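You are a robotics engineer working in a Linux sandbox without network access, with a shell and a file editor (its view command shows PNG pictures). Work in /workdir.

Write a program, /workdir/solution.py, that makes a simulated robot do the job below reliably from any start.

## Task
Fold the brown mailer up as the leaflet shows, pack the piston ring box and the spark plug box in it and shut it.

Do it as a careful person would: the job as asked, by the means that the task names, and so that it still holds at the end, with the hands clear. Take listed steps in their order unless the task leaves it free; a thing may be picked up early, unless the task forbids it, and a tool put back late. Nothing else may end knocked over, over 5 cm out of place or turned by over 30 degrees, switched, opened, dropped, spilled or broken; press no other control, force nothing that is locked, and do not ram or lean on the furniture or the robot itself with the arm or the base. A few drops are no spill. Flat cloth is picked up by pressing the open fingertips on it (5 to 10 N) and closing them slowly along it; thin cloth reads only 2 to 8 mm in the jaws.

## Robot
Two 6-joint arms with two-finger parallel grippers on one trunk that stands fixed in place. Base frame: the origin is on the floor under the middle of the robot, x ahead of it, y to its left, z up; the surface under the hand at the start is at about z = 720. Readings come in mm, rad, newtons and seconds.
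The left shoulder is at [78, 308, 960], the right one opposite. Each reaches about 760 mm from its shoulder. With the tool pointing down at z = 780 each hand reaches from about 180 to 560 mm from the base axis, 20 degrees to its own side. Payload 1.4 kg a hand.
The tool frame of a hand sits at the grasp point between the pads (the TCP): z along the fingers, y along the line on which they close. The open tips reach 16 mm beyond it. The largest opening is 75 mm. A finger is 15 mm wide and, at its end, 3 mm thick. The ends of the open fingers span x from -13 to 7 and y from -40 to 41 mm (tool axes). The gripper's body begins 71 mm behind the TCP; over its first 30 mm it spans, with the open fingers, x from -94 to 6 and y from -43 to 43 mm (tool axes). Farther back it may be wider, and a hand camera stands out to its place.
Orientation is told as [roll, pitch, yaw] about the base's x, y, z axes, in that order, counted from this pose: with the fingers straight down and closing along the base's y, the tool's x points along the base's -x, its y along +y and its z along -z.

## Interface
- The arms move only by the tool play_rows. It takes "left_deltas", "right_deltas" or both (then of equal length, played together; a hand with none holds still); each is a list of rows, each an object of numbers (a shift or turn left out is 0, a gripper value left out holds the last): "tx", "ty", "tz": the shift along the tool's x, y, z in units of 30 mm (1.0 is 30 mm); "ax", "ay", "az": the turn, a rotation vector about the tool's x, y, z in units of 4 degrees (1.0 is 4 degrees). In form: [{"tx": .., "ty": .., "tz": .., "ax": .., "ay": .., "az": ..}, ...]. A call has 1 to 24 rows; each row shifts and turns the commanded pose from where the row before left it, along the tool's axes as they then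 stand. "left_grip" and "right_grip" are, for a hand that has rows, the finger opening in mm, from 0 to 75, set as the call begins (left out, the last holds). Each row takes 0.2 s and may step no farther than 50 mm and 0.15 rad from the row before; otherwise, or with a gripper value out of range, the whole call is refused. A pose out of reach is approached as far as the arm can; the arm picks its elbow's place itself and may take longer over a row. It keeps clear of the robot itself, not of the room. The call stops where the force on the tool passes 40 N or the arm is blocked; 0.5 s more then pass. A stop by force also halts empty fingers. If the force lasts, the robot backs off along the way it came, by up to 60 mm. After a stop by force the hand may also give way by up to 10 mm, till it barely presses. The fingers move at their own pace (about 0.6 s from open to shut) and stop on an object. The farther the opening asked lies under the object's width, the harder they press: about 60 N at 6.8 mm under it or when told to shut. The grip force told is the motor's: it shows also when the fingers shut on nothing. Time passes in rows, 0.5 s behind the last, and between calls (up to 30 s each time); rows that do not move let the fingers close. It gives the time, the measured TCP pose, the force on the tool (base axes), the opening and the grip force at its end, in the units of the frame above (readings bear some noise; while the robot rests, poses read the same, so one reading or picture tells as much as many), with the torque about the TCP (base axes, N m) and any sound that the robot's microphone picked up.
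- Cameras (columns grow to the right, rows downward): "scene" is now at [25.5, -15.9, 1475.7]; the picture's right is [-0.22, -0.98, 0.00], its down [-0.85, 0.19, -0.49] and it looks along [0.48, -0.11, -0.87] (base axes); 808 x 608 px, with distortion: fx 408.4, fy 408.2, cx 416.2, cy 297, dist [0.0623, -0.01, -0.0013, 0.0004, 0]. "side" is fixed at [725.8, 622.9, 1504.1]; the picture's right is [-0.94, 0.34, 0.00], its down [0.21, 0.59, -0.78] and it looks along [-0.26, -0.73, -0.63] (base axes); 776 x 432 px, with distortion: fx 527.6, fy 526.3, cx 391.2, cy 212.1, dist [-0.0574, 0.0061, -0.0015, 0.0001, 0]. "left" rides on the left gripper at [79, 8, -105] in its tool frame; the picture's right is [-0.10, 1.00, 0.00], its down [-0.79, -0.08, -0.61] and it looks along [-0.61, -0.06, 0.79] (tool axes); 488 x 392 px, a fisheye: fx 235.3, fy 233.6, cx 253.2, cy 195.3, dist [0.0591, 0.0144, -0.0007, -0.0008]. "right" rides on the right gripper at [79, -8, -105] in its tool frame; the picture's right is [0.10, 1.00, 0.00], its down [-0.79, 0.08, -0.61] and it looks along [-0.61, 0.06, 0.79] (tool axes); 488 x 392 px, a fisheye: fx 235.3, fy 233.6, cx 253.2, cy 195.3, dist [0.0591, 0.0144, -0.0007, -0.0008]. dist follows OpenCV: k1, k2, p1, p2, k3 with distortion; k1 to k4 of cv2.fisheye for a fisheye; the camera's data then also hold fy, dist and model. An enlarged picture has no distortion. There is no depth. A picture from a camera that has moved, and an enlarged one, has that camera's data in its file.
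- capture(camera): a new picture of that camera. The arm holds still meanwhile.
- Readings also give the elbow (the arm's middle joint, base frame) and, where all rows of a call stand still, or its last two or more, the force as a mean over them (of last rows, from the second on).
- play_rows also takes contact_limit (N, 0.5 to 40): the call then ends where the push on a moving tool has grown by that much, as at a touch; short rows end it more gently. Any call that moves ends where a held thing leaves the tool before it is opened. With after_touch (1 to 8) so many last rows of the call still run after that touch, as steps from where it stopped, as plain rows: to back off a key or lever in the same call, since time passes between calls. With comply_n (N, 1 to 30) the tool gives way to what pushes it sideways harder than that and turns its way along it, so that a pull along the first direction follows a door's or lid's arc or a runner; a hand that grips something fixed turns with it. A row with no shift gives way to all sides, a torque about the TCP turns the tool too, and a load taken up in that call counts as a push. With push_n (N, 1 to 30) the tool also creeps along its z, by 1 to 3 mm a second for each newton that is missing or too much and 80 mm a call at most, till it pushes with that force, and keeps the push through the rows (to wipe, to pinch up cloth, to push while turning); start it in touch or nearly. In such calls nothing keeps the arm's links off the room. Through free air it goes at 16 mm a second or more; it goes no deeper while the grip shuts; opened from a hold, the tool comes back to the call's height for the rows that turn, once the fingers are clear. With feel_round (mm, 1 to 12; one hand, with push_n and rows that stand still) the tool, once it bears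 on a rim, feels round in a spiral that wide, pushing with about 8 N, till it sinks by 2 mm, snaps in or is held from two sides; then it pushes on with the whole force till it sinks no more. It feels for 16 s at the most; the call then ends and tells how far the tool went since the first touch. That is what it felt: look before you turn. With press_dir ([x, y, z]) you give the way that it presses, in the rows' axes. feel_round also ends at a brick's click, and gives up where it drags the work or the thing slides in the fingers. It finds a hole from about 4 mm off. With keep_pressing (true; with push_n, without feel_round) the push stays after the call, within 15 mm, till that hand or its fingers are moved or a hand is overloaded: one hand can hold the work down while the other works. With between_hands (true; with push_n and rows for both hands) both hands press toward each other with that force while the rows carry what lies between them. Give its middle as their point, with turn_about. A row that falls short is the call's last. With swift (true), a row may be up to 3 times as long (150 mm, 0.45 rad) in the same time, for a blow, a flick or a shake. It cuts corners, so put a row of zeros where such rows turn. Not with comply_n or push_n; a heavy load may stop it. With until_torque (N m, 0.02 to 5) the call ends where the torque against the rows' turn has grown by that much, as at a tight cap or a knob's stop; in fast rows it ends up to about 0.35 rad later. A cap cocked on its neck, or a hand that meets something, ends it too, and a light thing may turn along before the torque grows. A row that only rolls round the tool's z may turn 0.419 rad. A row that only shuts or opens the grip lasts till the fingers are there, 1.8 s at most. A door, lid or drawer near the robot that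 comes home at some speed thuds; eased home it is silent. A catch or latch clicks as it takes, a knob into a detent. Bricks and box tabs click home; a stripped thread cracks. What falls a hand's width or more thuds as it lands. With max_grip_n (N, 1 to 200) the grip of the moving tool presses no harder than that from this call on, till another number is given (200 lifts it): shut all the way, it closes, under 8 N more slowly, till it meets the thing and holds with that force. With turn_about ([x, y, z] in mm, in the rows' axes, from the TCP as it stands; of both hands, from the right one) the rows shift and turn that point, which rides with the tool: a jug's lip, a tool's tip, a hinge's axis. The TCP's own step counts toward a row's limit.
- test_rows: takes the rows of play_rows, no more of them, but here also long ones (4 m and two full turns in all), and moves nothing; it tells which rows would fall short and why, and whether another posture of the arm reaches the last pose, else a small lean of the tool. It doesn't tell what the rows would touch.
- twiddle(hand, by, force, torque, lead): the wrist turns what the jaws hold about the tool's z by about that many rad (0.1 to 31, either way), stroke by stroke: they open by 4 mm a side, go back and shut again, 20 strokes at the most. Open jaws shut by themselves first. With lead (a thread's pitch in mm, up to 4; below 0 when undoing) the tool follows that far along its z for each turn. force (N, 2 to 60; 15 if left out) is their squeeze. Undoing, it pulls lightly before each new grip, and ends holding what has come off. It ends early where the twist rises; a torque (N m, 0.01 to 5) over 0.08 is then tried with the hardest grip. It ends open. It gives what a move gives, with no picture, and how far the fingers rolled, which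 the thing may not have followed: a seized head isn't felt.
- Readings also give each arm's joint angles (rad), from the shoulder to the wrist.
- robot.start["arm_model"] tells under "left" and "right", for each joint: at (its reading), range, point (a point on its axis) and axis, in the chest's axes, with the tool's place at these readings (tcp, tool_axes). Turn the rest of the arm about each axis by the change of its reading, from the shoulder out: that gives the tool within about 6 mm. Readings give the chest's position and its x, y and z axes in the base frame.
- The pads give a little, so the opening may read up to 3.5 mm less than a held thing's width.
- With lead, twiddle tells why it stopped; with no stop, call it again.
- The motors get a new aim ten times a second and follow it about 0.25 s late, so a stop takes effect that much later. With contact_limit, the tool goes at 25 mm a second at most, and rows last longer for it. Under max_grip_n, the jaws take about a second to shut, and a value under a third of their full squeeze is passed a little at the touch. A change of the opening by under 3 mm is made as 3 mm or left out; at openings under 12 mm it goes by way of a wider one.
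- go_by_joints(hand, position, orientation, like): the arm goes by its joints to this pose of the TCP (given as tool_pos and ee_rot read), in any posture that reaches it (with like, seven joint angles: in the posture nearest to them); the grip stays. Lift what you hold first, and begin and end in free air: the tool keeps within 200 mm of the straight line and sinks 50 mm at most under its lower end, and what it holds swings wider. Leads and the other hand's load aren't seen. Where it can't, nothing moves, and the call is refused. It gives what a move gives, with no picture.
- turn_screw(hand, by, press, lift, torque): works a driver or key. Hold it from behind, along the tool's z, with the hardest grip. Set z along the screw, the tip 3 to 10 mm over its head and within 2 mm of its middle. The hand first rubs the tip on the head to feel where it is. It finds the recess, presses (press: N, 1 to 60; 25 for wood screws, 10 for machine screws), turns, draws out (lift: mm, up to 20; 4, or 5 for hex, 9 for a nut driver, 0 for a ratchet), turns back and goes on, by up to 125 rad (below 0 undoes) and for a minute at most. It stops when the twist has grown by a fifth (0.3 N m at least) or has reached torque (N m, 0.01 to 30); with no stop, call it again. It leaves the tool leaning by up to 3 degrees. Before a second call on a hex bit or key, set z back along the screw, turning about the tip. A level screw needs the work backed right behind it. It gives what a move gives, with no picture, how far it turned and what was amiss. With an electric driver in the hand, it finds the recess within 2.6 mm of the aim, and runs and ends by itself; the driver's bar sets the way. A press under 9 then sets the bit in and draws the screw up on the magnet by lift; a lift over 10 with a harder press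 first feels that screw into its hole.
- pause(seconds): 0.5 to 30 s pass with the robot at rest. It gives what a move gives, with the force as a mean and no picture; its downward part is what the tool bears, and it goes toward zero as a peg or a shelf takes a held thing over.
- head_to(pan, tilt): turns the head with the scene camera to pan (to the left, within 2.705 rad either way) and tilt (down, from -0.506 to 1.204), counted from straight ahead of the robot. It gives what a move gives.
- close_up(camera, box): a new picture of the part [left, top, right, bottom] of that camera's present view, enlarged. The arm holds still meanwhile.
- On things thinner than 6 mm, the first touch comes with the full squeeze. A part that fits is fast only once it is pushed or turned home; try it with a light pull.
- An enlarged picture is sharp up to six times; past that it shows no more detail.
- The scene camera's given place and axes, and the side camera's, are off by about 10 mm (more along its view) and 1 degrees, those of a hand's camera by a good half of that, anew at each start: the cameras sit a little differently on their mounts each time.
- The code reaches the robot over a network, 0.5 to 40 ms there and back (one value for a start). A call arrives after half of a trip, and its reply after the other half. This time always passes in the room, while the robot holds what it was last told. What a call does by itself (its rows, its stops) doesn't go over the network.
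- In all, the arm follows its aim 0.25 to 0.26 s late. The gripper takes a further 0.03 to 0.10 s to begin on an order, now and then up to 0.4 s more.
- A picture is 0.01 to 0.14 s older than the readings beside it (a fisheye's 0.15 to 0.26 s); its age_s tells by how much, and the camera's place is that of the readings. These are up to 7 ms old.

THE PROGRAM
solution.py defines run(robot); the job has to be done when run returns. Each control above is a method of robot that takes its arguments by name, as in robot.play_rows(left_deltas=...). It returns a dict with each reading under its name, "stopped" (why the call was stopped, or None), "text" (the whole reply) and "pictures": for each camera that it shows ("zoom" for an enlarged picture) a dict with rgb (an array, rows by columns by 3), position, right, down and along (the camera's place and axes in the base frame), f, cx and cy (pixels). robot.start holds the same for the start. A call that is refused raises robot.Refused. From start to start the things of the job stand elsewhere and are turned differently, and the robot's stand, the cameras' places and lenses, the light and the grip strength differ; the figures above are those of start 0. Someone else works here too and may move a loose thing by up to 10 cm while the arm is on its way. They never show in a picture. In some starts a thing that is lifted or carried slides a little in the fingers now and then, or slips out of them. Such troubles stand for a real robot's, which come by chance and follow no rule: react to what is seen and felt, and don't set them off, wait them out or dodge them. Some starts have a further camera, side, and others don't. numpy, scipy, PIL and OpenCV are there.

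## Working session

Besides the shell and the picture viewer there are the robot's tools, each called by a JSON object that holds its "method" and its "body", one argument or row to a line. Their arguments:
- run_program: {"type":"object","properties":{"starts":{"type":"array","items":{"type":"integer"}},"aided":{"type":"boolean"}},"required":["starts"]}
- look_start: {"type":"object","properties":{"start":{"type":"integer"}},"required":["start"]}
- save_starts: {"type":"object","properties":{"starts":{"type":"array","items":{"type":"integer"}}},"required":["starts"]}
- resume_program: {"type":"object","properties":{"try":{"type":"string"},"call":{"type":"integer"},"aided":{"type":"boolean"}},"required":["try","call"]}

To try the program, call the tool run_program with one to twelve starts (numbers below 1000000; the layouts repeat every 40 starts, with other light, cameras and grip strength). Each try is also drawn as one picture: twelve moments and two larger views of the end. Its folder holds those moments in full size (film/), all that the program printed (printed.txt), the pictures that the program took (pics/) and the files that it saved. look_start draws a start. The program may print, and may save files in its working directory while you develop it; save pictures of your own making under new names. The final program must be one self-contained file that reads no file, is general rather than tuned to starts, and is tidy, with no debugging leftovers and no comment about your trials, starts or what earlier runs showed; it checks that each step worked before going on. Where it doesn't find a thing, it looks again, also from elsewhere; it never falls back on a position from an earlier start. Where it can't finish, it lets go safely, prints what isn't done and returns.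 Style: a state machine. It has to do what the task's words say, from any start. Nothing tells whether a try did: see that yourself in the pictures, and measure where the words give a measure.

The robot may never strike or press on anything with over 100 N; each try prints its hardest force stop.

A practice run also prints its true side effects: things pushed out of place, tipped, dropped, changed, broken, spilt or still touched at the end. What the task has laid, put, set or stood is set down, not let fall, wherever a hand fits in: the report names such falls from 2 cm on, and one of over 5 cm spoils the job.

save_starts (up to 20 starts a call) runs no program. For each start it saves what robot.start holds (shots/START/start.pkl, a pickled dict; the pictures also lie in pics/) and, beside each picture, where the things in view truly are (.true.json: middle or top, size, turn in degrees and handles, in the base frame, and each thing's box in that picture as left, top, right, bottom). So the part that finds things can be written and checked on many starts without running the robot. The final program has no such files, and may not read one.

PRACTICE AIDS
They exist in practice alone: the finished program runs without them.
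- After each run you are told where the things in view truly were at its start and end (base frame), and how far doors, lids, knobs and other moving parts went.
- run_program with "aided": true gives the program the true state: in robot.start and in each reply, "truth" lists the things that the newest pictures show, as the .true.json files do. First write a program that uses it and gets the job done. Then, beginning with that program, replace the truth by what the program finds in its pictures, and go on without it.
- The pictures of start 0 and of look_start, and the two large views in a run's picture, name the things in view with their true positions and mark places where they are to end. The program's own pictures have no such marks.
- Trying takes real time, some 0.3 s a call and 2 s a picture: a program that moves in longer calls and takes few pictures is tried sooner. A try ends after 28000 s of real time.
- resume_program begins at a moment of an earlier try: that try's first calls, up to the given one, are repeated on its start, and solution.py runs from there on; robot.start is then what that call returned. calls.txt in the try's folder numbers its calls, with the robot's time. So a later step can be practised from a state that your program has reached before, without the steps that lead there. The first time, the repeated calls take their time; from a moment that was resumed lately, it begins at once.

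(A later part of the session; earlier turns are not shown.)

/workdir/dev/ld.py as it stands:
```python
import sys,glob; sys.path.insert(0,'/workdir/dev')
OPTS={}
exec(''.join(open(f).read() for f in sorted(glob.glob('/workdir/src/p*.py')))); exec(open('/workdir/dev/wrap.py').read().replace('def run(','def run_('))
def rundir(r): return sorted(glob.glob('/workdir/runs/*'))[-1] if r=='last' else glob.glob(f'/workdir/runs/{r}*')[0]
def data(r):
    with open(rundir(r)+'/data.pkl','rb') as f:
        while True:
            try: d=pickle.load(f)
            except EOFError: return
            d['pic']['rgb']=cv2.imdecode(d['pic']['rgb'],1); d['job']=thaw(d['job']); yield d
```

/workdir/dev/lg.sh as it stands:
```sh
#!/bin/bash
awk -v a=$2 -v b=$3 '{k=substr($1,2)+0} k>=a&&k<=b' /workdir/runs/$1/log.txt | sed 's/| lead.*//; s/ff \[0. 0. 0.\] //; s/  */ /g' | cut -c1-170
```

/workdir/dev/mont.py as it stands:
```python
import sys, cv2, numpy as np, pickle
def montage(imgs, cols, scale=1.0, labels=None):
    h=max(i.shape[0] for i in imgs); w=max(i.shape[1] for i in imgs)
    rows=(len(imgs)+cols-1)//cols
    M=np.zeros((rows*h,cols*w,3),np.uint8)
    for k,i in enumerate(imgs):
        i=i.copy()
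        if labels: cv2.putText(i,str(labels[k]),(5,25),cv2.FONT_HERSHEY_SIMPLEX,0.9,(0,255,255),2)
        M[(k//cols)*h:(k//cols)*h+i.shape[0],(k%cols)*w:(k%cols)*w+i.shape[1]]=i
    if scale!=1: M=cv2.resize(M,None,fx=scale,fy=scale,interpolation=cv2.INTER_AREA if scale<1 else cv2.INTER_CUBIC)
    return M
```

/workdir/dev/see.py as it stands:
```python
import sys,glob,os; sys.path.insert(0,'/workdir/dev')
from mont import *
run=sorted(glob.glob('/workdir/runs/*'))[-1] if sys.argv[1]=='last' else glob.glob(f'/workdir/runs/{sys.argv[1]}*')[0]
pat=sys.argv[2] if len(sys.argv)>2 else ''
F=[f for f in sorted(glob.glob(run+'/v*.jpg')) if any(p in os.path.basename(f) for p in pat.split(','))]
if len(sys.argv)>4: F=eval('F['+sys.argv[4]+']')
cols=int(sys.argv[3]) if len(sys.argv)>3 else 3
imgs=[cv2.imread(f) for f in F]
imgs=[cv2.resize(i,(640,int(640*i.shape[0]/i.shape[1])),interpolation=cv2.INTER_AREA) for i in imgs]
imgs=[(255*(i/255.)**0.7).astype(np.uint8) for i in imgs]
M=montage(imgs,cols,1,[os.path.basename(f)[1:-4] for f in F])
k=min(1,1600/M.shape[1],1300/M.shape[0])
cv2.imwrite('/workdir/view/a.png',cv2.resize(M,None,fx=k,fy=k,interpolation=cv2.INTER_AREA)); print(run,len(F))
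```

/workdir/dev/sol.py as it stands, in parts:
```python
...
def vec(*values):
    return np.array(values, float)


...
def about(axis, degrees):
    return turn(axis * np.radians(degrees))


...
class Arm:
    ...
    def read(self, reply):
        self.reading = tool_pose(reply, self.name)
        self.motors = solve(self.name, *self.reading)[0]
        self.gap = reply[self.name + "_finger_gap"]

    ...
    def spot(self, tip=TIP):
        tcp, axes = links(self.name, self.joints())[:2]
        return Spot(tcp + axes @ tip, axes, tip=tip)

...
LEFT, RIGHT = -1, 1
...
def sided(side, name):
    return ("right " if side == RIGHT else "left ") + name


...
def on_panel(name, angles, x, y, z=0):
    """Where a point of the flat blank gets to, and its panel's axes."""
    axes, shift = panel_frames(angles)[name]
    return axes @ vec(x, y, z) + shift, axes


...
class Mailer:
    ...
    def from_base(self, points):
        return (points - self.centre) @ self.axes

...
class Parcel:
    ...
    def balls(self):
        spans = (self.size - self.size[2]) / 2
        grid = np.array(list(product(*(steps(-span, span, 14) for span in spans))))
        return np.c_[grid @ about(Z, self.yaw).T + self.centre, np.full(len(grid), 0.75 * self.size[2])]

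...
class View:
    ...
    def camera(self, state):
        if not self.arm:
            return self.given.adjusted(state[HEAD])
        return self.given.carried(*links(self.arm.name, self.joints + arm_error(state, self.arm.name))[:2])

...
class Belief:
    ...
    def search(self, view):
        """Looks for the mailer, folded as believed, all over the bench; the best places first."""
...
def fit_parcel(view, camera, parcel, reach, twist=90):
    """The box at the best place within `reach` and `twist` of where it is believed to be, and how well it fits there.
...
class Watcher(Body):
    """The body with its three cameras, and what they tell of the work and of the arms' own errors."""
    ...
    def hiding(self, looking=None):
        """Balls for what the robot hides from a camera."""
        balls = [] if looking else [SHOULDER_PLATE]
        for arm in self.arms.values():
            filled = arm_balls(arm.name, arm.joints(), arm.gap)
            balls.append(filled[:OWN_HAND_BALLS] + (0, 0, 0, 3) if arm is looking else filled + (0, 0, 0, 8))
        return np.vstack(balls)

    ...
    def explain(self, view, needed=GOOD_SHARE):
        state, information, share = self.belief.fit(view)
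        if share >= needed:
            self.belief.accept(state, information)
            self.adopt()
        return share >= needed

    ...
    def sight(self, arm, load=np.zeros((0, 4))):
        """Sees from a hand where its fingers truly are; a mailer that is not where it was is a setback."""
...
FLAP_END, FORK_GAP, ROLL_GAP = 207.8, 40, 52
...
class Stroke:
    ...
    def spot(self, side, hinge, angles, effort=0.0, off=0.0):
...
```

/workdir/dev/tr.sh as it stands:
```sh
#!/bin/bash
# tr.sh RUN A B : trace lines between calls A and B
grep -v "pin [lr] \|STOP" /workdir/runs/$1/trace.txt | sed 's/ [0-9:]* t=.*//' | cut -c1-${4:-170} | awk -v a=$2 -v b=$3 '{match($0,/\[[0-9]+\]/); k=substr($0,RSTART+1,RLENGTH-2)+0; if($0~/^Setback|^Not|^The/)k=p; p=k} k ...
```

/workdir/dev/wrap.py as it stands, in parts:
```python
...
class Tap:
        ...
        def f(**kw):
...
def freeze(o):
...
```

View /workdir/view/a.png

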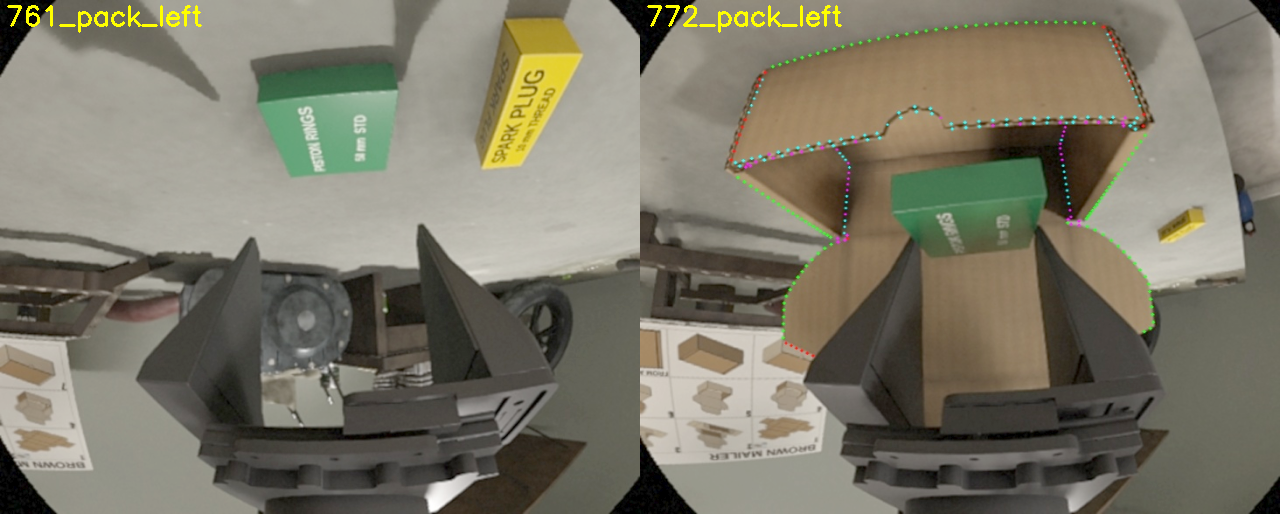

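```bash
cd /workdir/dev; cat > t_inhand.py <<'EOF'
import sys; from ld import *
import ld
np.set_printoptions(precision=1,suppress=True)
Watcher.explain=Watcher.explain.__defaults__[1]; time.sleep=lambda s:None
cases=[]
for run in sys.argv[1:]:
    for d in data(run):
        if d['state']!='pack' or d['name']!='capture': continue
        j=d['job']; T=d['truth']; m=T.get('brown mailer')
        for p in j.parcels:
            if p.held and p.name in T and m:
                a=j.arms[LEFT if d['kw']['camera']=='left' else RIGHT]; t=T[p.name]
                rel=(vec(*t['centre'])-vec(*m['centre'][:2],720))@about(Z,m['yaw'])
                j.call=lambda *x,**k:{'pictures':{a.name:d['pic']}}; j.look=lambda:None
                before=a.spot().point; view=j.sight(a,p.balls()); p.centre=p.centre+a.spot().point-before; view.balls=j.hiding(a)
                cam=view.camera(j.belief.state); f,sc=fit_parcel(view,cam,p,16,10); bel=j.mailer.from_base(p.centre); fr=j.mailer.from_base(f.centre)
                print(run[2:],d['n'],p.name[:5],'nofit err',bel-rel,'fit err',fr-rel,round(sc,2),'cam',j.mailer.from_base(cam.position))
                cases.append((run,d['n'],j,view,p,rel))
pickle.dump([(r,n,freeze((j,v,p)),v.given.picture['rgb'],rel) for r,n,j,v,p,rel in cases],open('/tmp/inhand.pkl','wb'))
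EOF
python3 t_inhand.py 079_start{0,7,9,12,13,16,27,29} 078_start{2,3,6,14,20} 2>&1 | cut -c1-140; grep -h "peek packed" ../runs/079_start{0,7,9,12,16,27}/trace.txt ../runs/078_start{2,3,6,14,20}/trace.txt | grep spark | sed 's/.*| pisto/pisto/; s/| F=.*//'
```

```text
9_start0 386 pisto nofit err [ 0.4 -8.  -3.1] fit err [ 0.9  0.  -0.4] 0.86 cam [ -23.4 -133.9  128.9]
9_start0 413 spark nofit err [-0.1 -0.4 -2.5] fit err [-0.8 -2.9  0.8] 0.92 cam [  29.8 -134.9  127.9]
9_start7 387 pisto nofit err [-0.  -2.6  0.5] fit err [-1.7 -3.4  1.8] 0.72 cam [ -31.5 -135.4  130.6]
9_start7 418 spark nofit err [-0.3 -4.3 -2.8] fit err [ 0.5 -5.6  2.5] 0.87 cam [  21.  -134.4  132.9]
9_start9 636 pisto nofit err [ 0.5 -1.1  6. ] fit err [-2.7 -7.5  4. ] 0.75 cam [ -23.  -137.4  132.3]
9_start9 668 spark nofit err [-0.3 -3.8 -3.6] fit err [ 1.4 -4.9  2.4] 0.86 cam [  28.6 -139.1  129.4]
9_start12 372 pisto nofit err [0.6 4.1 4.9] fit err [ 0.8 -1.  -0.4] 1.16 cam [ -28.8 -132.3  134.4]
9_start12 406 spark nofit err [0.2 0.8 2. ] fit err [ 0.7 -5.9  2.7] 0.99 cam [  22.9 -134.5  133.7]
9_start13 772 pisto nofit err [0.  1.2 7.9] fit err [ -4.6 -10.8   5.2] 0.67 cam [ -24.3 -139.   130. ]
9_start16 423 pisto nofit err [ 0.5 -6.4 -3.2] fit err [-0.4 -2.3  0.8] 0.84 cam [ -22.2 -125.1  134.3]
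9_start16 454 spark nofit err [-0.1 -1.6 -1.9] fit err [-0.7 -5.2  2.8] 0.76 cam [  29.9 -124.7  135.4]
9_start27 570 pisto nofit err [-0.2 -4.1  1.1] fit err [-1.3 -1.7  2.4] 0.77 cam [ -27.7 -129.5  135. ]
9_start27 594 spark nofit err [ 0.1 -1.9 -3.5] fit err [ 0.4 -4.8  3.2] 0.77 cam [  26.1 -128.8  135.7]
9_start29 456 pisto nofit err [ 0.9 -4.7 -0.3] fit err [-0.6 -0.7 -0.3] 0.83 cam [ -24.3 -135.9  131.2]
8_start2 408 pisto nofit err [-1.   0.5  3.6] fit err [-1.1 -1.4 -1.1] 1.04 cam [ -21.8 -124.1  130.5]
8_start2 435 spark nofit err [-1.2 -4.7  0.6] fit err [-1.8 -6.4  1.9] 0.99 cam [  31.2 -124.   130.5]
8_start3 424 pisto nofit err [ 0.  -3.9 -1.4] fit err [-0.7 -0.5 -0.1] 0.87 cam [ -26.2 -137.   129.6]
8_start3 479 spark nofit err [ 0.6 -1.1  0.8] fit err [ 0.4 -3.9  2.1] 0.87 cam [  26.1 -137.9  129.9]
8_start6 416 pisto nofit err [-0.1 -1.  -0.2] fit err [-1.2 -1.7  1.8] 0.77 cam [ -32.4 -137.1  128.6]
8_start6 440 spark nofit err [-0.1 -1.8 -2.3] fit err [-0.7 -6.   3. ] 0.88 cam [  23.2 -135.6  130.6]
8_start14 459 pisto nofit err [-0.8 -0.4 -1. ] fit err [-1.6 -1.5  1. ] 0.78 cam [ -27.6 -134.6  132.4]
8_start14 484 spark nofit err [ 0.4 -3.4 -2.8] fit err [ 1.1 -4.1  2.5] 0.82 cam [  22.9 -136.3  128.8]
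8_start20 457 pisto nofit err [ 1.  -6.3 -2.2] fit err [ 1.  -0.2 -0.2] 0.87 cam [ -26.3 -130.3  130.5]
8_start20 485 spark nofit err [ 0.6 -2.  -3.7] fit err [ 3.7 -4.2  1.6] 0.87 cam [  27.9 -129.3  128.4]
Traceback (most recent call last):
  File "/workdir/dev/t_inhand.py", line 19, in <module>
    pickle.dump([(r,n,freeze((j,v,p)),v.given.picture['rgb'],rel) for r,n,j,v,p,rel in cases],open('/tmp/inhand.pkl','wb'))
                      ~~~~~~^^^^^^^^^
  File "<string>", line 41, in freeze
_pickle.PicklingError: Can't pickle <function <lambda> at 0x7fa4e886e020>: attribute lookup <lambda> on __main__ failed
pisto [-27.3   0.7  11. ] -3 | spark [27.9  2.4 13. ] -1 
pisto [-27.4   4.1  11. ] -5 | spark [27.7  4.9 13. ] -4 
pisto [-25.3  14.3  11. ] -4 | spark [28.2  3.5 13. ] -4 
pisto [-24.5   4.9  11. ] -5 | spark [29.7  4.6 13. ] -5 
pisto [-26.1   1.2  11. ] -5 | spark [29.  1. 13.] -3 
pisto [-28.2   8.5  11. ] -5 | spark [25.   1.4 13. ] -2 
pisto [-27.   6.  11.] -6 | spark [27.  6. 13.] -3 
pisto [-28.3  -8.   11. ] -6 | spark [27.2  5.1 13. ] -5 
pisto [-29.5   8.5  11. ] -6 | spark [24.   1.3 13. ] -3 
pisto [-25.  -9.  11.] -5 | spark [30.  2. 13.] -1 
pisto [-29.7   6.4  11. ] -6 | spark [24.1  0.1 13. ] -1 
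```

```bash
cd /workdir; for s in 0 9 12 29 1 4 7 10 13 16 19 27; do echo "--- $s $(grep -m1 '^edge' runs/079_start$s/trace.txt | cut -c1-50)"; awk '/== .* drag/{f=1} /== .* back_wall/{exit} f{print}' runs/079_start$s/trace.txt | grep "leg\|LOOK" | sed 's/ t0 |.*//; s/np.float64//g; s/^ *\[[0-9]*\] //; s/LOOK [0-9.]* box//' | uniq | tr '\n' ' ' | cut -c1-420; echo; done; echo; dev/tr.sh 079_start9 163 335 | grep "leg\|LOOK" | sed 's/ t0 |/|/; s/np.float64//g; s/^ *\[[0-9]*\] //; s/LOOK [0-9.]* box//; s/|.*//' | uniq | tr '\n' ' ' | cut -c1-900
```

```text
--- 0 edge -45.5 203 target [405. -30. 720.] [(array([57
leg [(-0.3), (-0.0), (0.05)] [((-102, 77), 0), ((97, 163), -45)]  352,-125,1 -122 leg [(0.29)] [((-115, 0), -45), ((97, 163), -45)]  397,-39,1 -93 

--- 9 edge -45.0 199 target [405. -20. 720.] [(array([53
leg [(0.12)] [((0, 0), -45), ((97, 163), 0)]  399,-66,1 -98 leg [(0.31)] [((-115, 0), -45), ((180, 0), -90)]  403,-33,1 -92 

--- 12 edge 0.0 352 target [410.  10. 720.] [(array([468.
leg [(0.11)] [((0, 0), 0), ((97, 163), 0)]  426,-60,1 -83 leg [(0.31)] [((-115, 0), -45), ((180, 0), -90)]  411,-8,1 -91 

--- 29 edge -44.5 99 target [400.  25. 720.] [(array([555
leg [(0.22)] [((-115, 0), -45), ((97, 163), -45)]  400,9,1 -96 leg [(0.32)] [((-180, 0), -90), ((180, 0), -90)]  400,16,1 -92 

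--- 1 edge -44.5 104 target [400.  20. 720.] [(array([55
leg [(-0.18), (-0.05), (0.13)] [((-115, 0), -45), ((0, 158), 45)]  294,-33,1 -138 leg [(0.21)] [((-102, -77), -90), ((115, 0), 90)]  341,-14,1 -121 leg [(0.31)] [((-180, 0), -90), ((97, 163), -45)]  379,5,1 -100 leg [(0.32)] [((-180, 0), -90), ((180, 0), -90)]  391,10,1 -94 

--- 4 edge -46.0 136 target [400.  10. 720.] [(array([62
leg [(-0.05), (0.29)] [((-115, 0), -90), ((97, 163), -45)]  322,-42,1 -104 leg [(0.29)] [((-115, 0), -90), ((97, 163), -45)]  375,6,1 -98 leg [(0.31)] [((-115, 0), -90), ((180, 0), -90)]  391,12,1 -94 leg [(0.31)] [((-97, 163), -45), ((180, 0), -90)]  400,13,1 -91 

--- 7 edge -44.0 258 target [410. -95. 720.] [(array([57
leg [(-0.11), (-0.11), (0.29)] [((-115, 0), 0), ((180, 0), -45)]  412,-209,1 -105 leg [(0.31)] [((-115, 0), -45), ((180, 0), -90)]  403,-124,1 -94 leg [(0.31)] [((-97, 163), 0), ((180, 0), -90)]  399,-111,1 -93 

--- 10 edge -45.5 202 target [405. -30. 720.] [(array([64
leg [(0.29)] [((-115, 0), -45), ((97, 163), -45)]  386,-33,1 -97 leg [(0.31)] [((-97, 163), 0), ((180, 0), -45)]  400,-30,1 -92 

--- 13 edge -44.5 158 target [400.  10. 720.] [(array([63
leg [(0.18)] [((-102, 77), 0), ((97, 163), -45)]  393,-41,1 -102 leg [(0.31)] [((-115, 0), -45), ((180, 0), -90)]  403,0,1 -93 

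--- 16 edge -44.5 149 target [400.  10. 720.] [(array([48
leg [(0.29)] [((-115, 0), -45), ((97, 163), -45)]  394,-5,1 -95 leg [(0.31)] [((-97, 163), -45), ((180, 0), -90)]  403,3,1 -92 

--- 19 edge -44.5 257 target [410. -95. 720.] [(array([64
leg [(0.1)] [((0, 0), 0), ((180, 0), 90)]  410,-153,1 -109 leg [(0.31)] [((-115, 0), -45), ((180, 0), -90)]  409,-112,1 -95 leg [(0.31)] [((-115, 0), -45), ((180, 0), -90)]  411,-102,1 -92 

--- 27 edge -44.5 110 target [400.  10. 720.] [(array([42
leg [(0.09)] [((102, -77), 0), ((97, 163), 0)]  430,-23,1 -114 leg [(0.31)] [((-102, 77), -45), ((180, 0), -90)]  408,2,1 -95 leg [(0.32)] [((-180, 0), -90), ((180, 0), -90)]  400,5,1 -92 


 265,-102,1 -44  265,-101,1 -44 leg [(-0.06), (-0.06), (-0.16), (0.1)] [((0, 0), 0), ((180, 0), 0)]  296,-90,1 -49 leg [(-0.06), (-0.06), (0.1)] [((0, 0), -45), ((180, 0), 0)]  310,-80,1 -53 leg [(-0.06), (-0.06), (0.1)] [((0, 0), -45), ((180, 0), 0)]  322,-70,1 -57 leg [(-0.06), (-0.06), (0.1)] [((0, 0), -45), ((180, 0), 0)]  332,-60,1 -62 leg [(-0.06), (0.1)] [((0, 0), -45), ((180, 0), 0)]  347,-47,1 -68 leg [(0.1)] [((0, 0), -45), ((180, 0), 0)]  369,-32,1 -76 leg [(0.1)] [((0, 0), -45), ((180, 0), 0)]  379,-26,1 -80 leg [(0.1)] [((0, 0), -45), ((180, 0), -45)]  382,-25,1 -81 leg [(0.1)] [((0, 0), -45), ((180, 0), -45)]  383,-25,0 -82 leg [(0.1)] [((0, 0), -45), ((180, 0), -45)]  383,-25,1 -82 
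```

```bash
cd /workdir; cat > dev/poses.py <<'EOF'
import sys,re
for run in sys.argv[1:]:
    out=[];last=None
    for l in open(f'/workdir/runs/{run}/trace.txt'):
        m=re.search(r'box (-?\d+),(-?\d+),-?\d+ (-?\d+)',l)
        if m: last=m.groups()
        if l.startswith('edge'): out.append('T'+l.split('target')[1].split(']')[0].replace('720.','').replace('.','').replace('[','').strip())
        m=re.match(r'== \[\d+\] (\w+)',l)
        if m and last and m[1] not in('park','drag','find'): out.append(f"{m[1][:2]}{m[1].split('_')[-1][0]} {last[0]},{last[1]},{-90-int(last[2])}")
    print(run[2:],' | '.join(out))
EOF
python3 dev/poses.py 078_start{2,3,6,14,20} 079_start{0,7,12}; dev/tr.sh 079_start27 440 500 170
```

```text
8_start2 T400  10 | baw 395,1,0 | rer 395,1,0 | baw 396,9,-1 | frw 396,9,-1 | rer 396,9,-1 | frw 395,10,-2 | lee 403,11,0 | rie 403,11,0 | ris 403,11,0 | les 401,12,-1 | pap 403,11,0 | tuf 404,11,0 | fiw 399,10,-2 | sew 401,11,0 | shs 403,14,-2 | rer 412,16,-1 | shs 412,16,-1 | rer 412,16,-1 | shs 412,16,-1
8_start3 T410 -90 | rer 435,-150,50 | baw 425,-90,3 | rer 425,-89,3 | baw 424,-89,1 | frw 422,-89,1 | lee 444,-88,7 | rie 444,-88,6 | ris 444,-88,6 | les 445,-86,6 | pap 440,-86,7 | rer 429,-81,8 | pap 416,-82,-2 | tuf 420,-83,-2 | fiw 420,-83,-3 | sew 420,-83,-2 | shs 420,-82,-2
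8_start6 T400  20 | baw 401,8,3 | rer 401,8,3 | baw 399,9,2 | frw 398,9,2 | rer 398,9,2 | frw 396,10,2 | lee 403,10,4 | rie 403,10,4 | ris 403,10,4 | les 402,10,4 | pap 402,7,5 | tuf 407,6,3 | fiw 409,4,2 | sew 411,4,3 | shs 407,4,4 | rer 407,4,4 | shs 405,4,4 | rer 405,4,4 | shs 404,5,4
8_start14 T400  15 | baw 401,9,1 | rer 402,8,1 | baw 404,18,0 | frw 404,18,-1 | rer 404,18,-1 | frw 402,18,-1 | rer 402,18,-1 | frw 406,21,-1 | lee 410,22,0 | rie 409,22,0 | ris 409,22,0 | les 411,18,-1 | pap 412,17,0 | tuf 414,15,0 | fiw 408,13,-1 | sew 409,14,0 | shs 406,15,-1 | rer 415,15,-1 | shs 415,15,-1
8_start20 T410 -80 | baw 418,-85,2 | rer 418,-85,2 | baw 414,-85,0 | frw 412,-85,-1 | rer 412,-85,-1 | frw 411,-84,-3 | lee 437,-80,4 | rie 437,-80,4 | ris 437,-80,4 | les 436,-78,4 | pap 436,-83,5 | tuf 439,-82,5 | fiw 433,-83,4 | sew 434,-83,4 | shs 433,-81,4
9_start0 T405 -30 | baw 397,-39,3 | frw 395,-40,3 | lee 405,-40,6 | rie 405,-40,6 | ris 405,-40,6 | les 410,-38,5 | pap 406,-36,6 | tuf 406,-34,7 | rer 406,-34,7 | tuf 395,-18,-2 | fiw 389,-19,-3 | sew 389,-19,-3 | shs 387,-18,-4
9_start7 T410 -95 | baw 399,-111,3 | frw 398,-110,2 | lee 400,-109,1 | rie 400,-109,1 | ris 400,-109,1 | les 400,-109,2 | pap 397,-111,3 | tuf 398,-109,4 | fiw 398,-109,4 | sew 399,-109,4 | shs 399,-108,5 | rer 412,-112,3 | shs 412,-112,3
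9_start12 T410  10 | baw 411,-8,1 | frw 410,-8,0 | lee 427,-6,5 | rie 427,-6,4 | ris 427,-6,4 | les 429,-3,4 | pap 427,-3,5 | tuf 430,-2,5 | fiw 426,-2,4 | sew 427,-1,5 | shs 424,0,4 | rer 424,0,4 | shs 424,0,4 | rer 424,0,4 | shs 424,0,4 | rer 424,0,4 | shs 424,0,4
   [442] pressed l goal [-81.  -13.2  11. ] miss [-3.1 -4.4  1.6] F [0.7 2.1 8. ] gap 3.0 5.8
   [452] pressed l goal [-81.  -13.2  11. ] miss [-3.6 -0.6  1.7] F [ 1.2  0.7 15.3] gap 2.6 9.9
   [460] pressed l goal [-81.  -13.2  11. ] miss [-3.1 -5.6 -6.4] F [-0.4 -3.2 23.6] gap 2.6 14.6
   [468] pressed l goal [-81.  -13.2  11. ] miss [-3.5 -2.9  2.3] F [ 0.  -0.5 13.4] gap 3.0 6.5
   [476] pressed l goal [-81.  -13.2  11. ] miss [-4.  -2.1 -3.5] F [ 0.2 -0.9 25.8] gap 2.6 21.2
Setback in left_side: the tab does not click
== [482] recover
[491] LOOK 0.10 box 397,-30,0 -97 t0 | rfe=89 ro=90 rt=82 ri=97
[491] LOOK 0.30 box 397,-30,0 -97 t0 | rfe=89 ro=90 rt=82 ri=97
[492] LOOK 0.75 box 397,-30,0 -97 t0 | rfe=89 ro=90 rt=82 ri=97
== [494] park
== [494] drag
   [500] hold l goal [-46.4 -52.6  33.4] miss [-2.4 -1.3 -1.8] F [ 1.5  1.8 15.1] gap 2.6 34.1
```

```bash
cd /workdir; dev/tr.sh 079_start27 395 441 190; dev/lg.sh 079_start27 418 436; python3 dev/see.py 079_start27 412_,413_,414_,415_,416_,417_,418_,419_,420_,421_,422_,423_,424_,425_,437_,438_,439_,492_ 2
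```

```text
[395] peek low box 409,3,1 -96 t0 | F=88 B=86 lfe=89 lbe=88 rfe=90 rbe=90 ro=90 rt=99 ri=59
   [399] TEXT heard: click
   [399] pressed r goal [ 81.  -13.2  11. ] miss [-0.9 -2.2  4.2] F [ 0.  -0.5  7.9] gap 9.6 6.4
[408] LOOK 0.85 box 409,3,0 -96 t0 | lfe=89 lbe=88 rfe=89 rbe=89 ro=90 rt=82 ri=98
== [408] left_side
   [414] hold r goal [ 46.4 -52.1  32.4] miss [ 1.1 -2.3 -2.3] F [-1.4 -0.7 13.1] gap 2.6 34.0
[416] LOOK 0.87 box 406,4,1 -96 t0 | F=88 B=88 lfe=89 lbe=88 rfe=89 rbe=89 ro=90 rt=82 ri=98
[424] LOOK 0.87 box 415,7,1 -97 t1 | F=88[86] B=89 lfe=88 rfe=89 rbe=89 ro=90 rt=82 ri=98
   [426] raised l goal [-81.4 -24.  123.4] miss [-4.8  1.8 -1.2] F [-1.2 -0.6  0.4] gap 0.0 43.5
   [432] astride l goal [-63. -18.  34.] miss [4.8 9.8 8.9] F [-0.5 -0.   0.4] gap 51.5 0.0
[438] peek low box 415,8,1 -96 t1 | F=88 B=89 lfe=88 lbe=88 rfe=89 rbe=89 ro=90 rt=82 ri=98
[418] sight l 0.77 corr [ 0.6 -0.6 1.1]
[419] l n2 goal [-234.4 -24. 43.2] miss [-0.8 1.2 0.6] rot [-0.2 -0. 0.4] F [0.4 0.4 0.4] g 0.0 43.4 
[420] r n8 goal [ 53.7 -50.4 39.9] miss [-2.5 0.6 2. ] rot [0.2 0.6 0.2] F [-0.8 1.7 -1.4] g 2.6 28.9 
[421] l n3 goal [-200.4 -24. 43.2] miss [-0.3 1.1 0.4] rot [0.4 0.2 0.1] F [-0.7 2.3 -0.2] g 0.0 42.6 
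[422] r n3 goal [ 46.1 -50.4 32.4] miss [ 6.7 -5.5 -6.9] rot [-0.9 -1.9 -0.4] F [ 1.6 -2.2 2.1] g 2.6 29.7 
[423] r n4 goal [ 46.1 -50.4 32.4] ff [ 0. 0. -12.] miss [ 6.4 -7.2 -6.7] rot [-1.1 -1.5 -0.2] F [ 0.8 -1.1 14.7] g 2.6 29.5 
[425] l n24 goal [-81.4 -24. 123.4] ff [ 1.2 0. -0. ] miss [ 1.5 1.6 -2.2] rot [0.5 3.1 1.6] F [ 0.4 0.4 -1.2] g 0.0 43.0 
[426] l n1 goal [-81.4 -24. 123.4] ff [ 1.2 0. -0. ] miss [-4.8 1.8 -1.2] rot [-0.1 1.1 0.6] F [-1.2 -0.6 0.4] g 0.0 43.5 
[428] l n15 goal [-40.3 -18. 63.5] ff [-0. -0. -2.8] miss [ 6.7 11.9 10.2] rot [ 2.2 -1.5 0.3] F [-0.9 -0.4 0.4] g 51.5 0.0 
[429] l n1 goal [-40.3 -18. 63.5] ff [-0. -0. -2.8] miss [-0.3 0.1 2.5] rot [ 0.3 -0.2 0. ] F [-0.1 -2.2 -0.9] g 51.5 0.1 
[430] l n1 goal [-40.3 -18. 63.5] ff [-0. -0. -2.8] miss [2.9 5.6 2.2] rot [ 0.4 -0.4 0.1] F [-0. 1.4 -0.3] g 51.5 0.0 
[431] l n1 goal [-40.3 -18. 63.5] ff [-0. -0. -2.8] miss [3.8 5.8 2.6] rot [ 1.1 -0.8 -0.1] F [-0.2 0.5 -1.2] g 51.5 0.1 
[432] l n6 goal [-63. -18. 34.] ff [ 0. 0. -3.] miss [4.8 9.8 8.9] rot [ 1.9 -1.1 0.2] F [-0.5 -0. 0.4] g 51.5 0.0 
[433] l n2 goal [-63. -18. 34.] ff [ 0. 0. -3.] miss [4.6 9.8 9.1] rot [ 1.9 -1.1 0.2] F [-0.7 -1. 1.4] g 41.6 0.2 
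[434] l n1 goal [-70. -17.6 32. ] miss [0.4 3.5 3.9] rot [ 0.5 -0.4 0.2] F [ 1.4 1.5 -1.5] g 41.6 0.0 
[435] l n2 goal [-70. -17.6 32. ] miss [-0.2 1.7 1.6] rot [0. 0. 0.1] F [ 2.2 0.9 -0.8] g 30.7 0.0 
[436] l n5 goal [-76. -13.4 12. ] miss [0.4 2.7 1.6] rot [ 0.4 -0.3 0.1] F [ 0.6 -0.7 0.6] g 30.7 0.0 
/workdir/runs/079_start27 5
```

View /workdir/view/a.png

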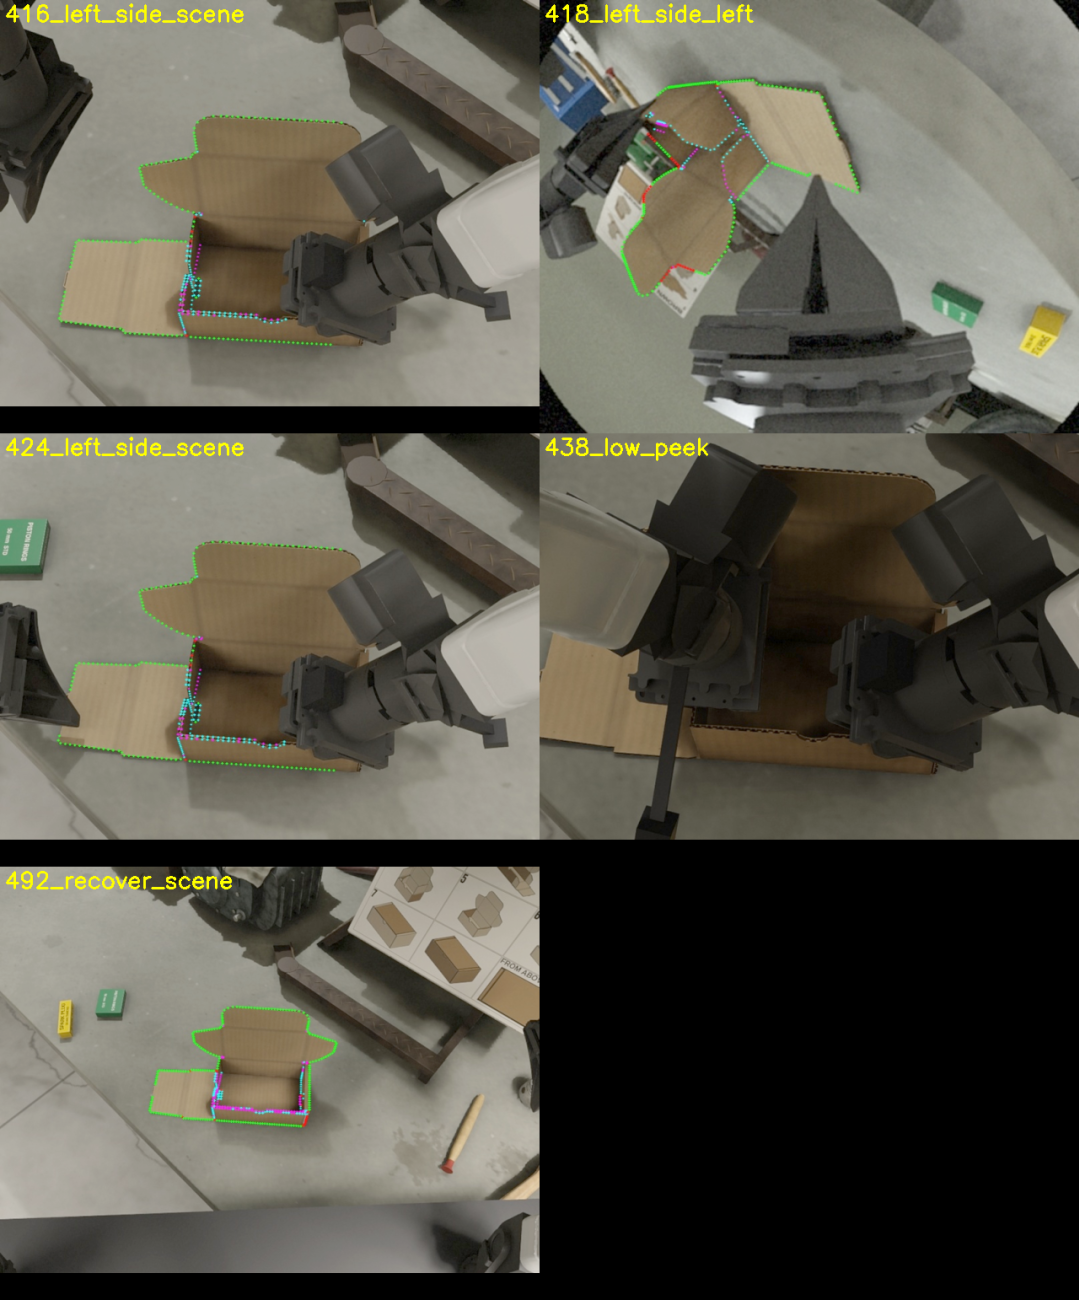

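```bash
cd /workdir/dev; cat > t_shovel.py <<'EOF'
import sys,re; from ld import *
np.set_printoptions(precision=1,suppress=True)
for run in sys.argv[1:]:
    tr=open(rundir(run)+'/trace.txt').read().split('\n')
    ns=[]
    for i,l in enumerate(tr):
        if ' raised ' in l: ns.append(max(int(re.match(r' *\[(\d+)',x)[1]) for x in tr[i-3:i] if 'LOOK' in x))
    D=list(data(run)); out=[]
    for k,d in enumerate(D):
        if d['n'] in ns:
            side=RIGHT if d['state']=='right_side' else LEFT; T=d['truth']; N=[sided(side,x) for x in('outer wall','wall top','inner wall')]
            tru={n:T['brown mailer '+n]['now'] for n in N if 'brown mailer '+n in T}; b=D[k+1]['job'].mailer.angles
            h=lambda A:on_panel(N[2],A,side*FLAP_END,-24)[0][2]
            out.append(f"{N[0][0]} true {h(tru):.0f} est {h({n:b[n] for n in N}):.0f}")
    print(run,' | '.join(out))
EOF
python3 t_shovel.py 079_start{0,7,9,12,13,16,27,29} 078_start{2,3,6,14,20}; grep -h " hold [lr]" ../runs/079_start{0,7,9,12,13,16,27,29}/trace.txt | awk '{print $NF}' | tr '\n' ' '
```

```text
079_start0 r true 46 est 44 | l true 50 est 47
079_start7 r true 51 est 48 | l true 37 est 36
079_start9 r true 47 est 44 | l true 41 est 40
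079_start12 r true 47 est 45 | l true 45 est 43
079_start13 r true 49 est 46 | l true 46 est 43
079_start16 r true 48 est 45 | l true 47 est 44
079_start27 r true 48 est 46 | l true 5 est 7 | l true 50 est 48
079_start29 r true 42 est 41 | l true 45 est 43
078_start2 r true 46 est 45 | l true 47 est 45
078_start3 r true 47 est 45 | l true 45 est 42
078_start6 r true 46 est 45 | l true 40 est 39
078_start14 r true 50 est 47 | l true 40 est 39
078_start20 r true 44 est 43 | l true 41 est 40
37.0 36.7 37.2 36.4 36.7 35.7 36.0 35.1 35.5 52.3 52.3 41.4 51.9 36.7 36.5 36.7 40.1 34.8 34.1 33.9 52.1 52.0 51.9 51.7 34.5 34.0 34.1 34.7 34.5 34.0 32.6 33.0 
```

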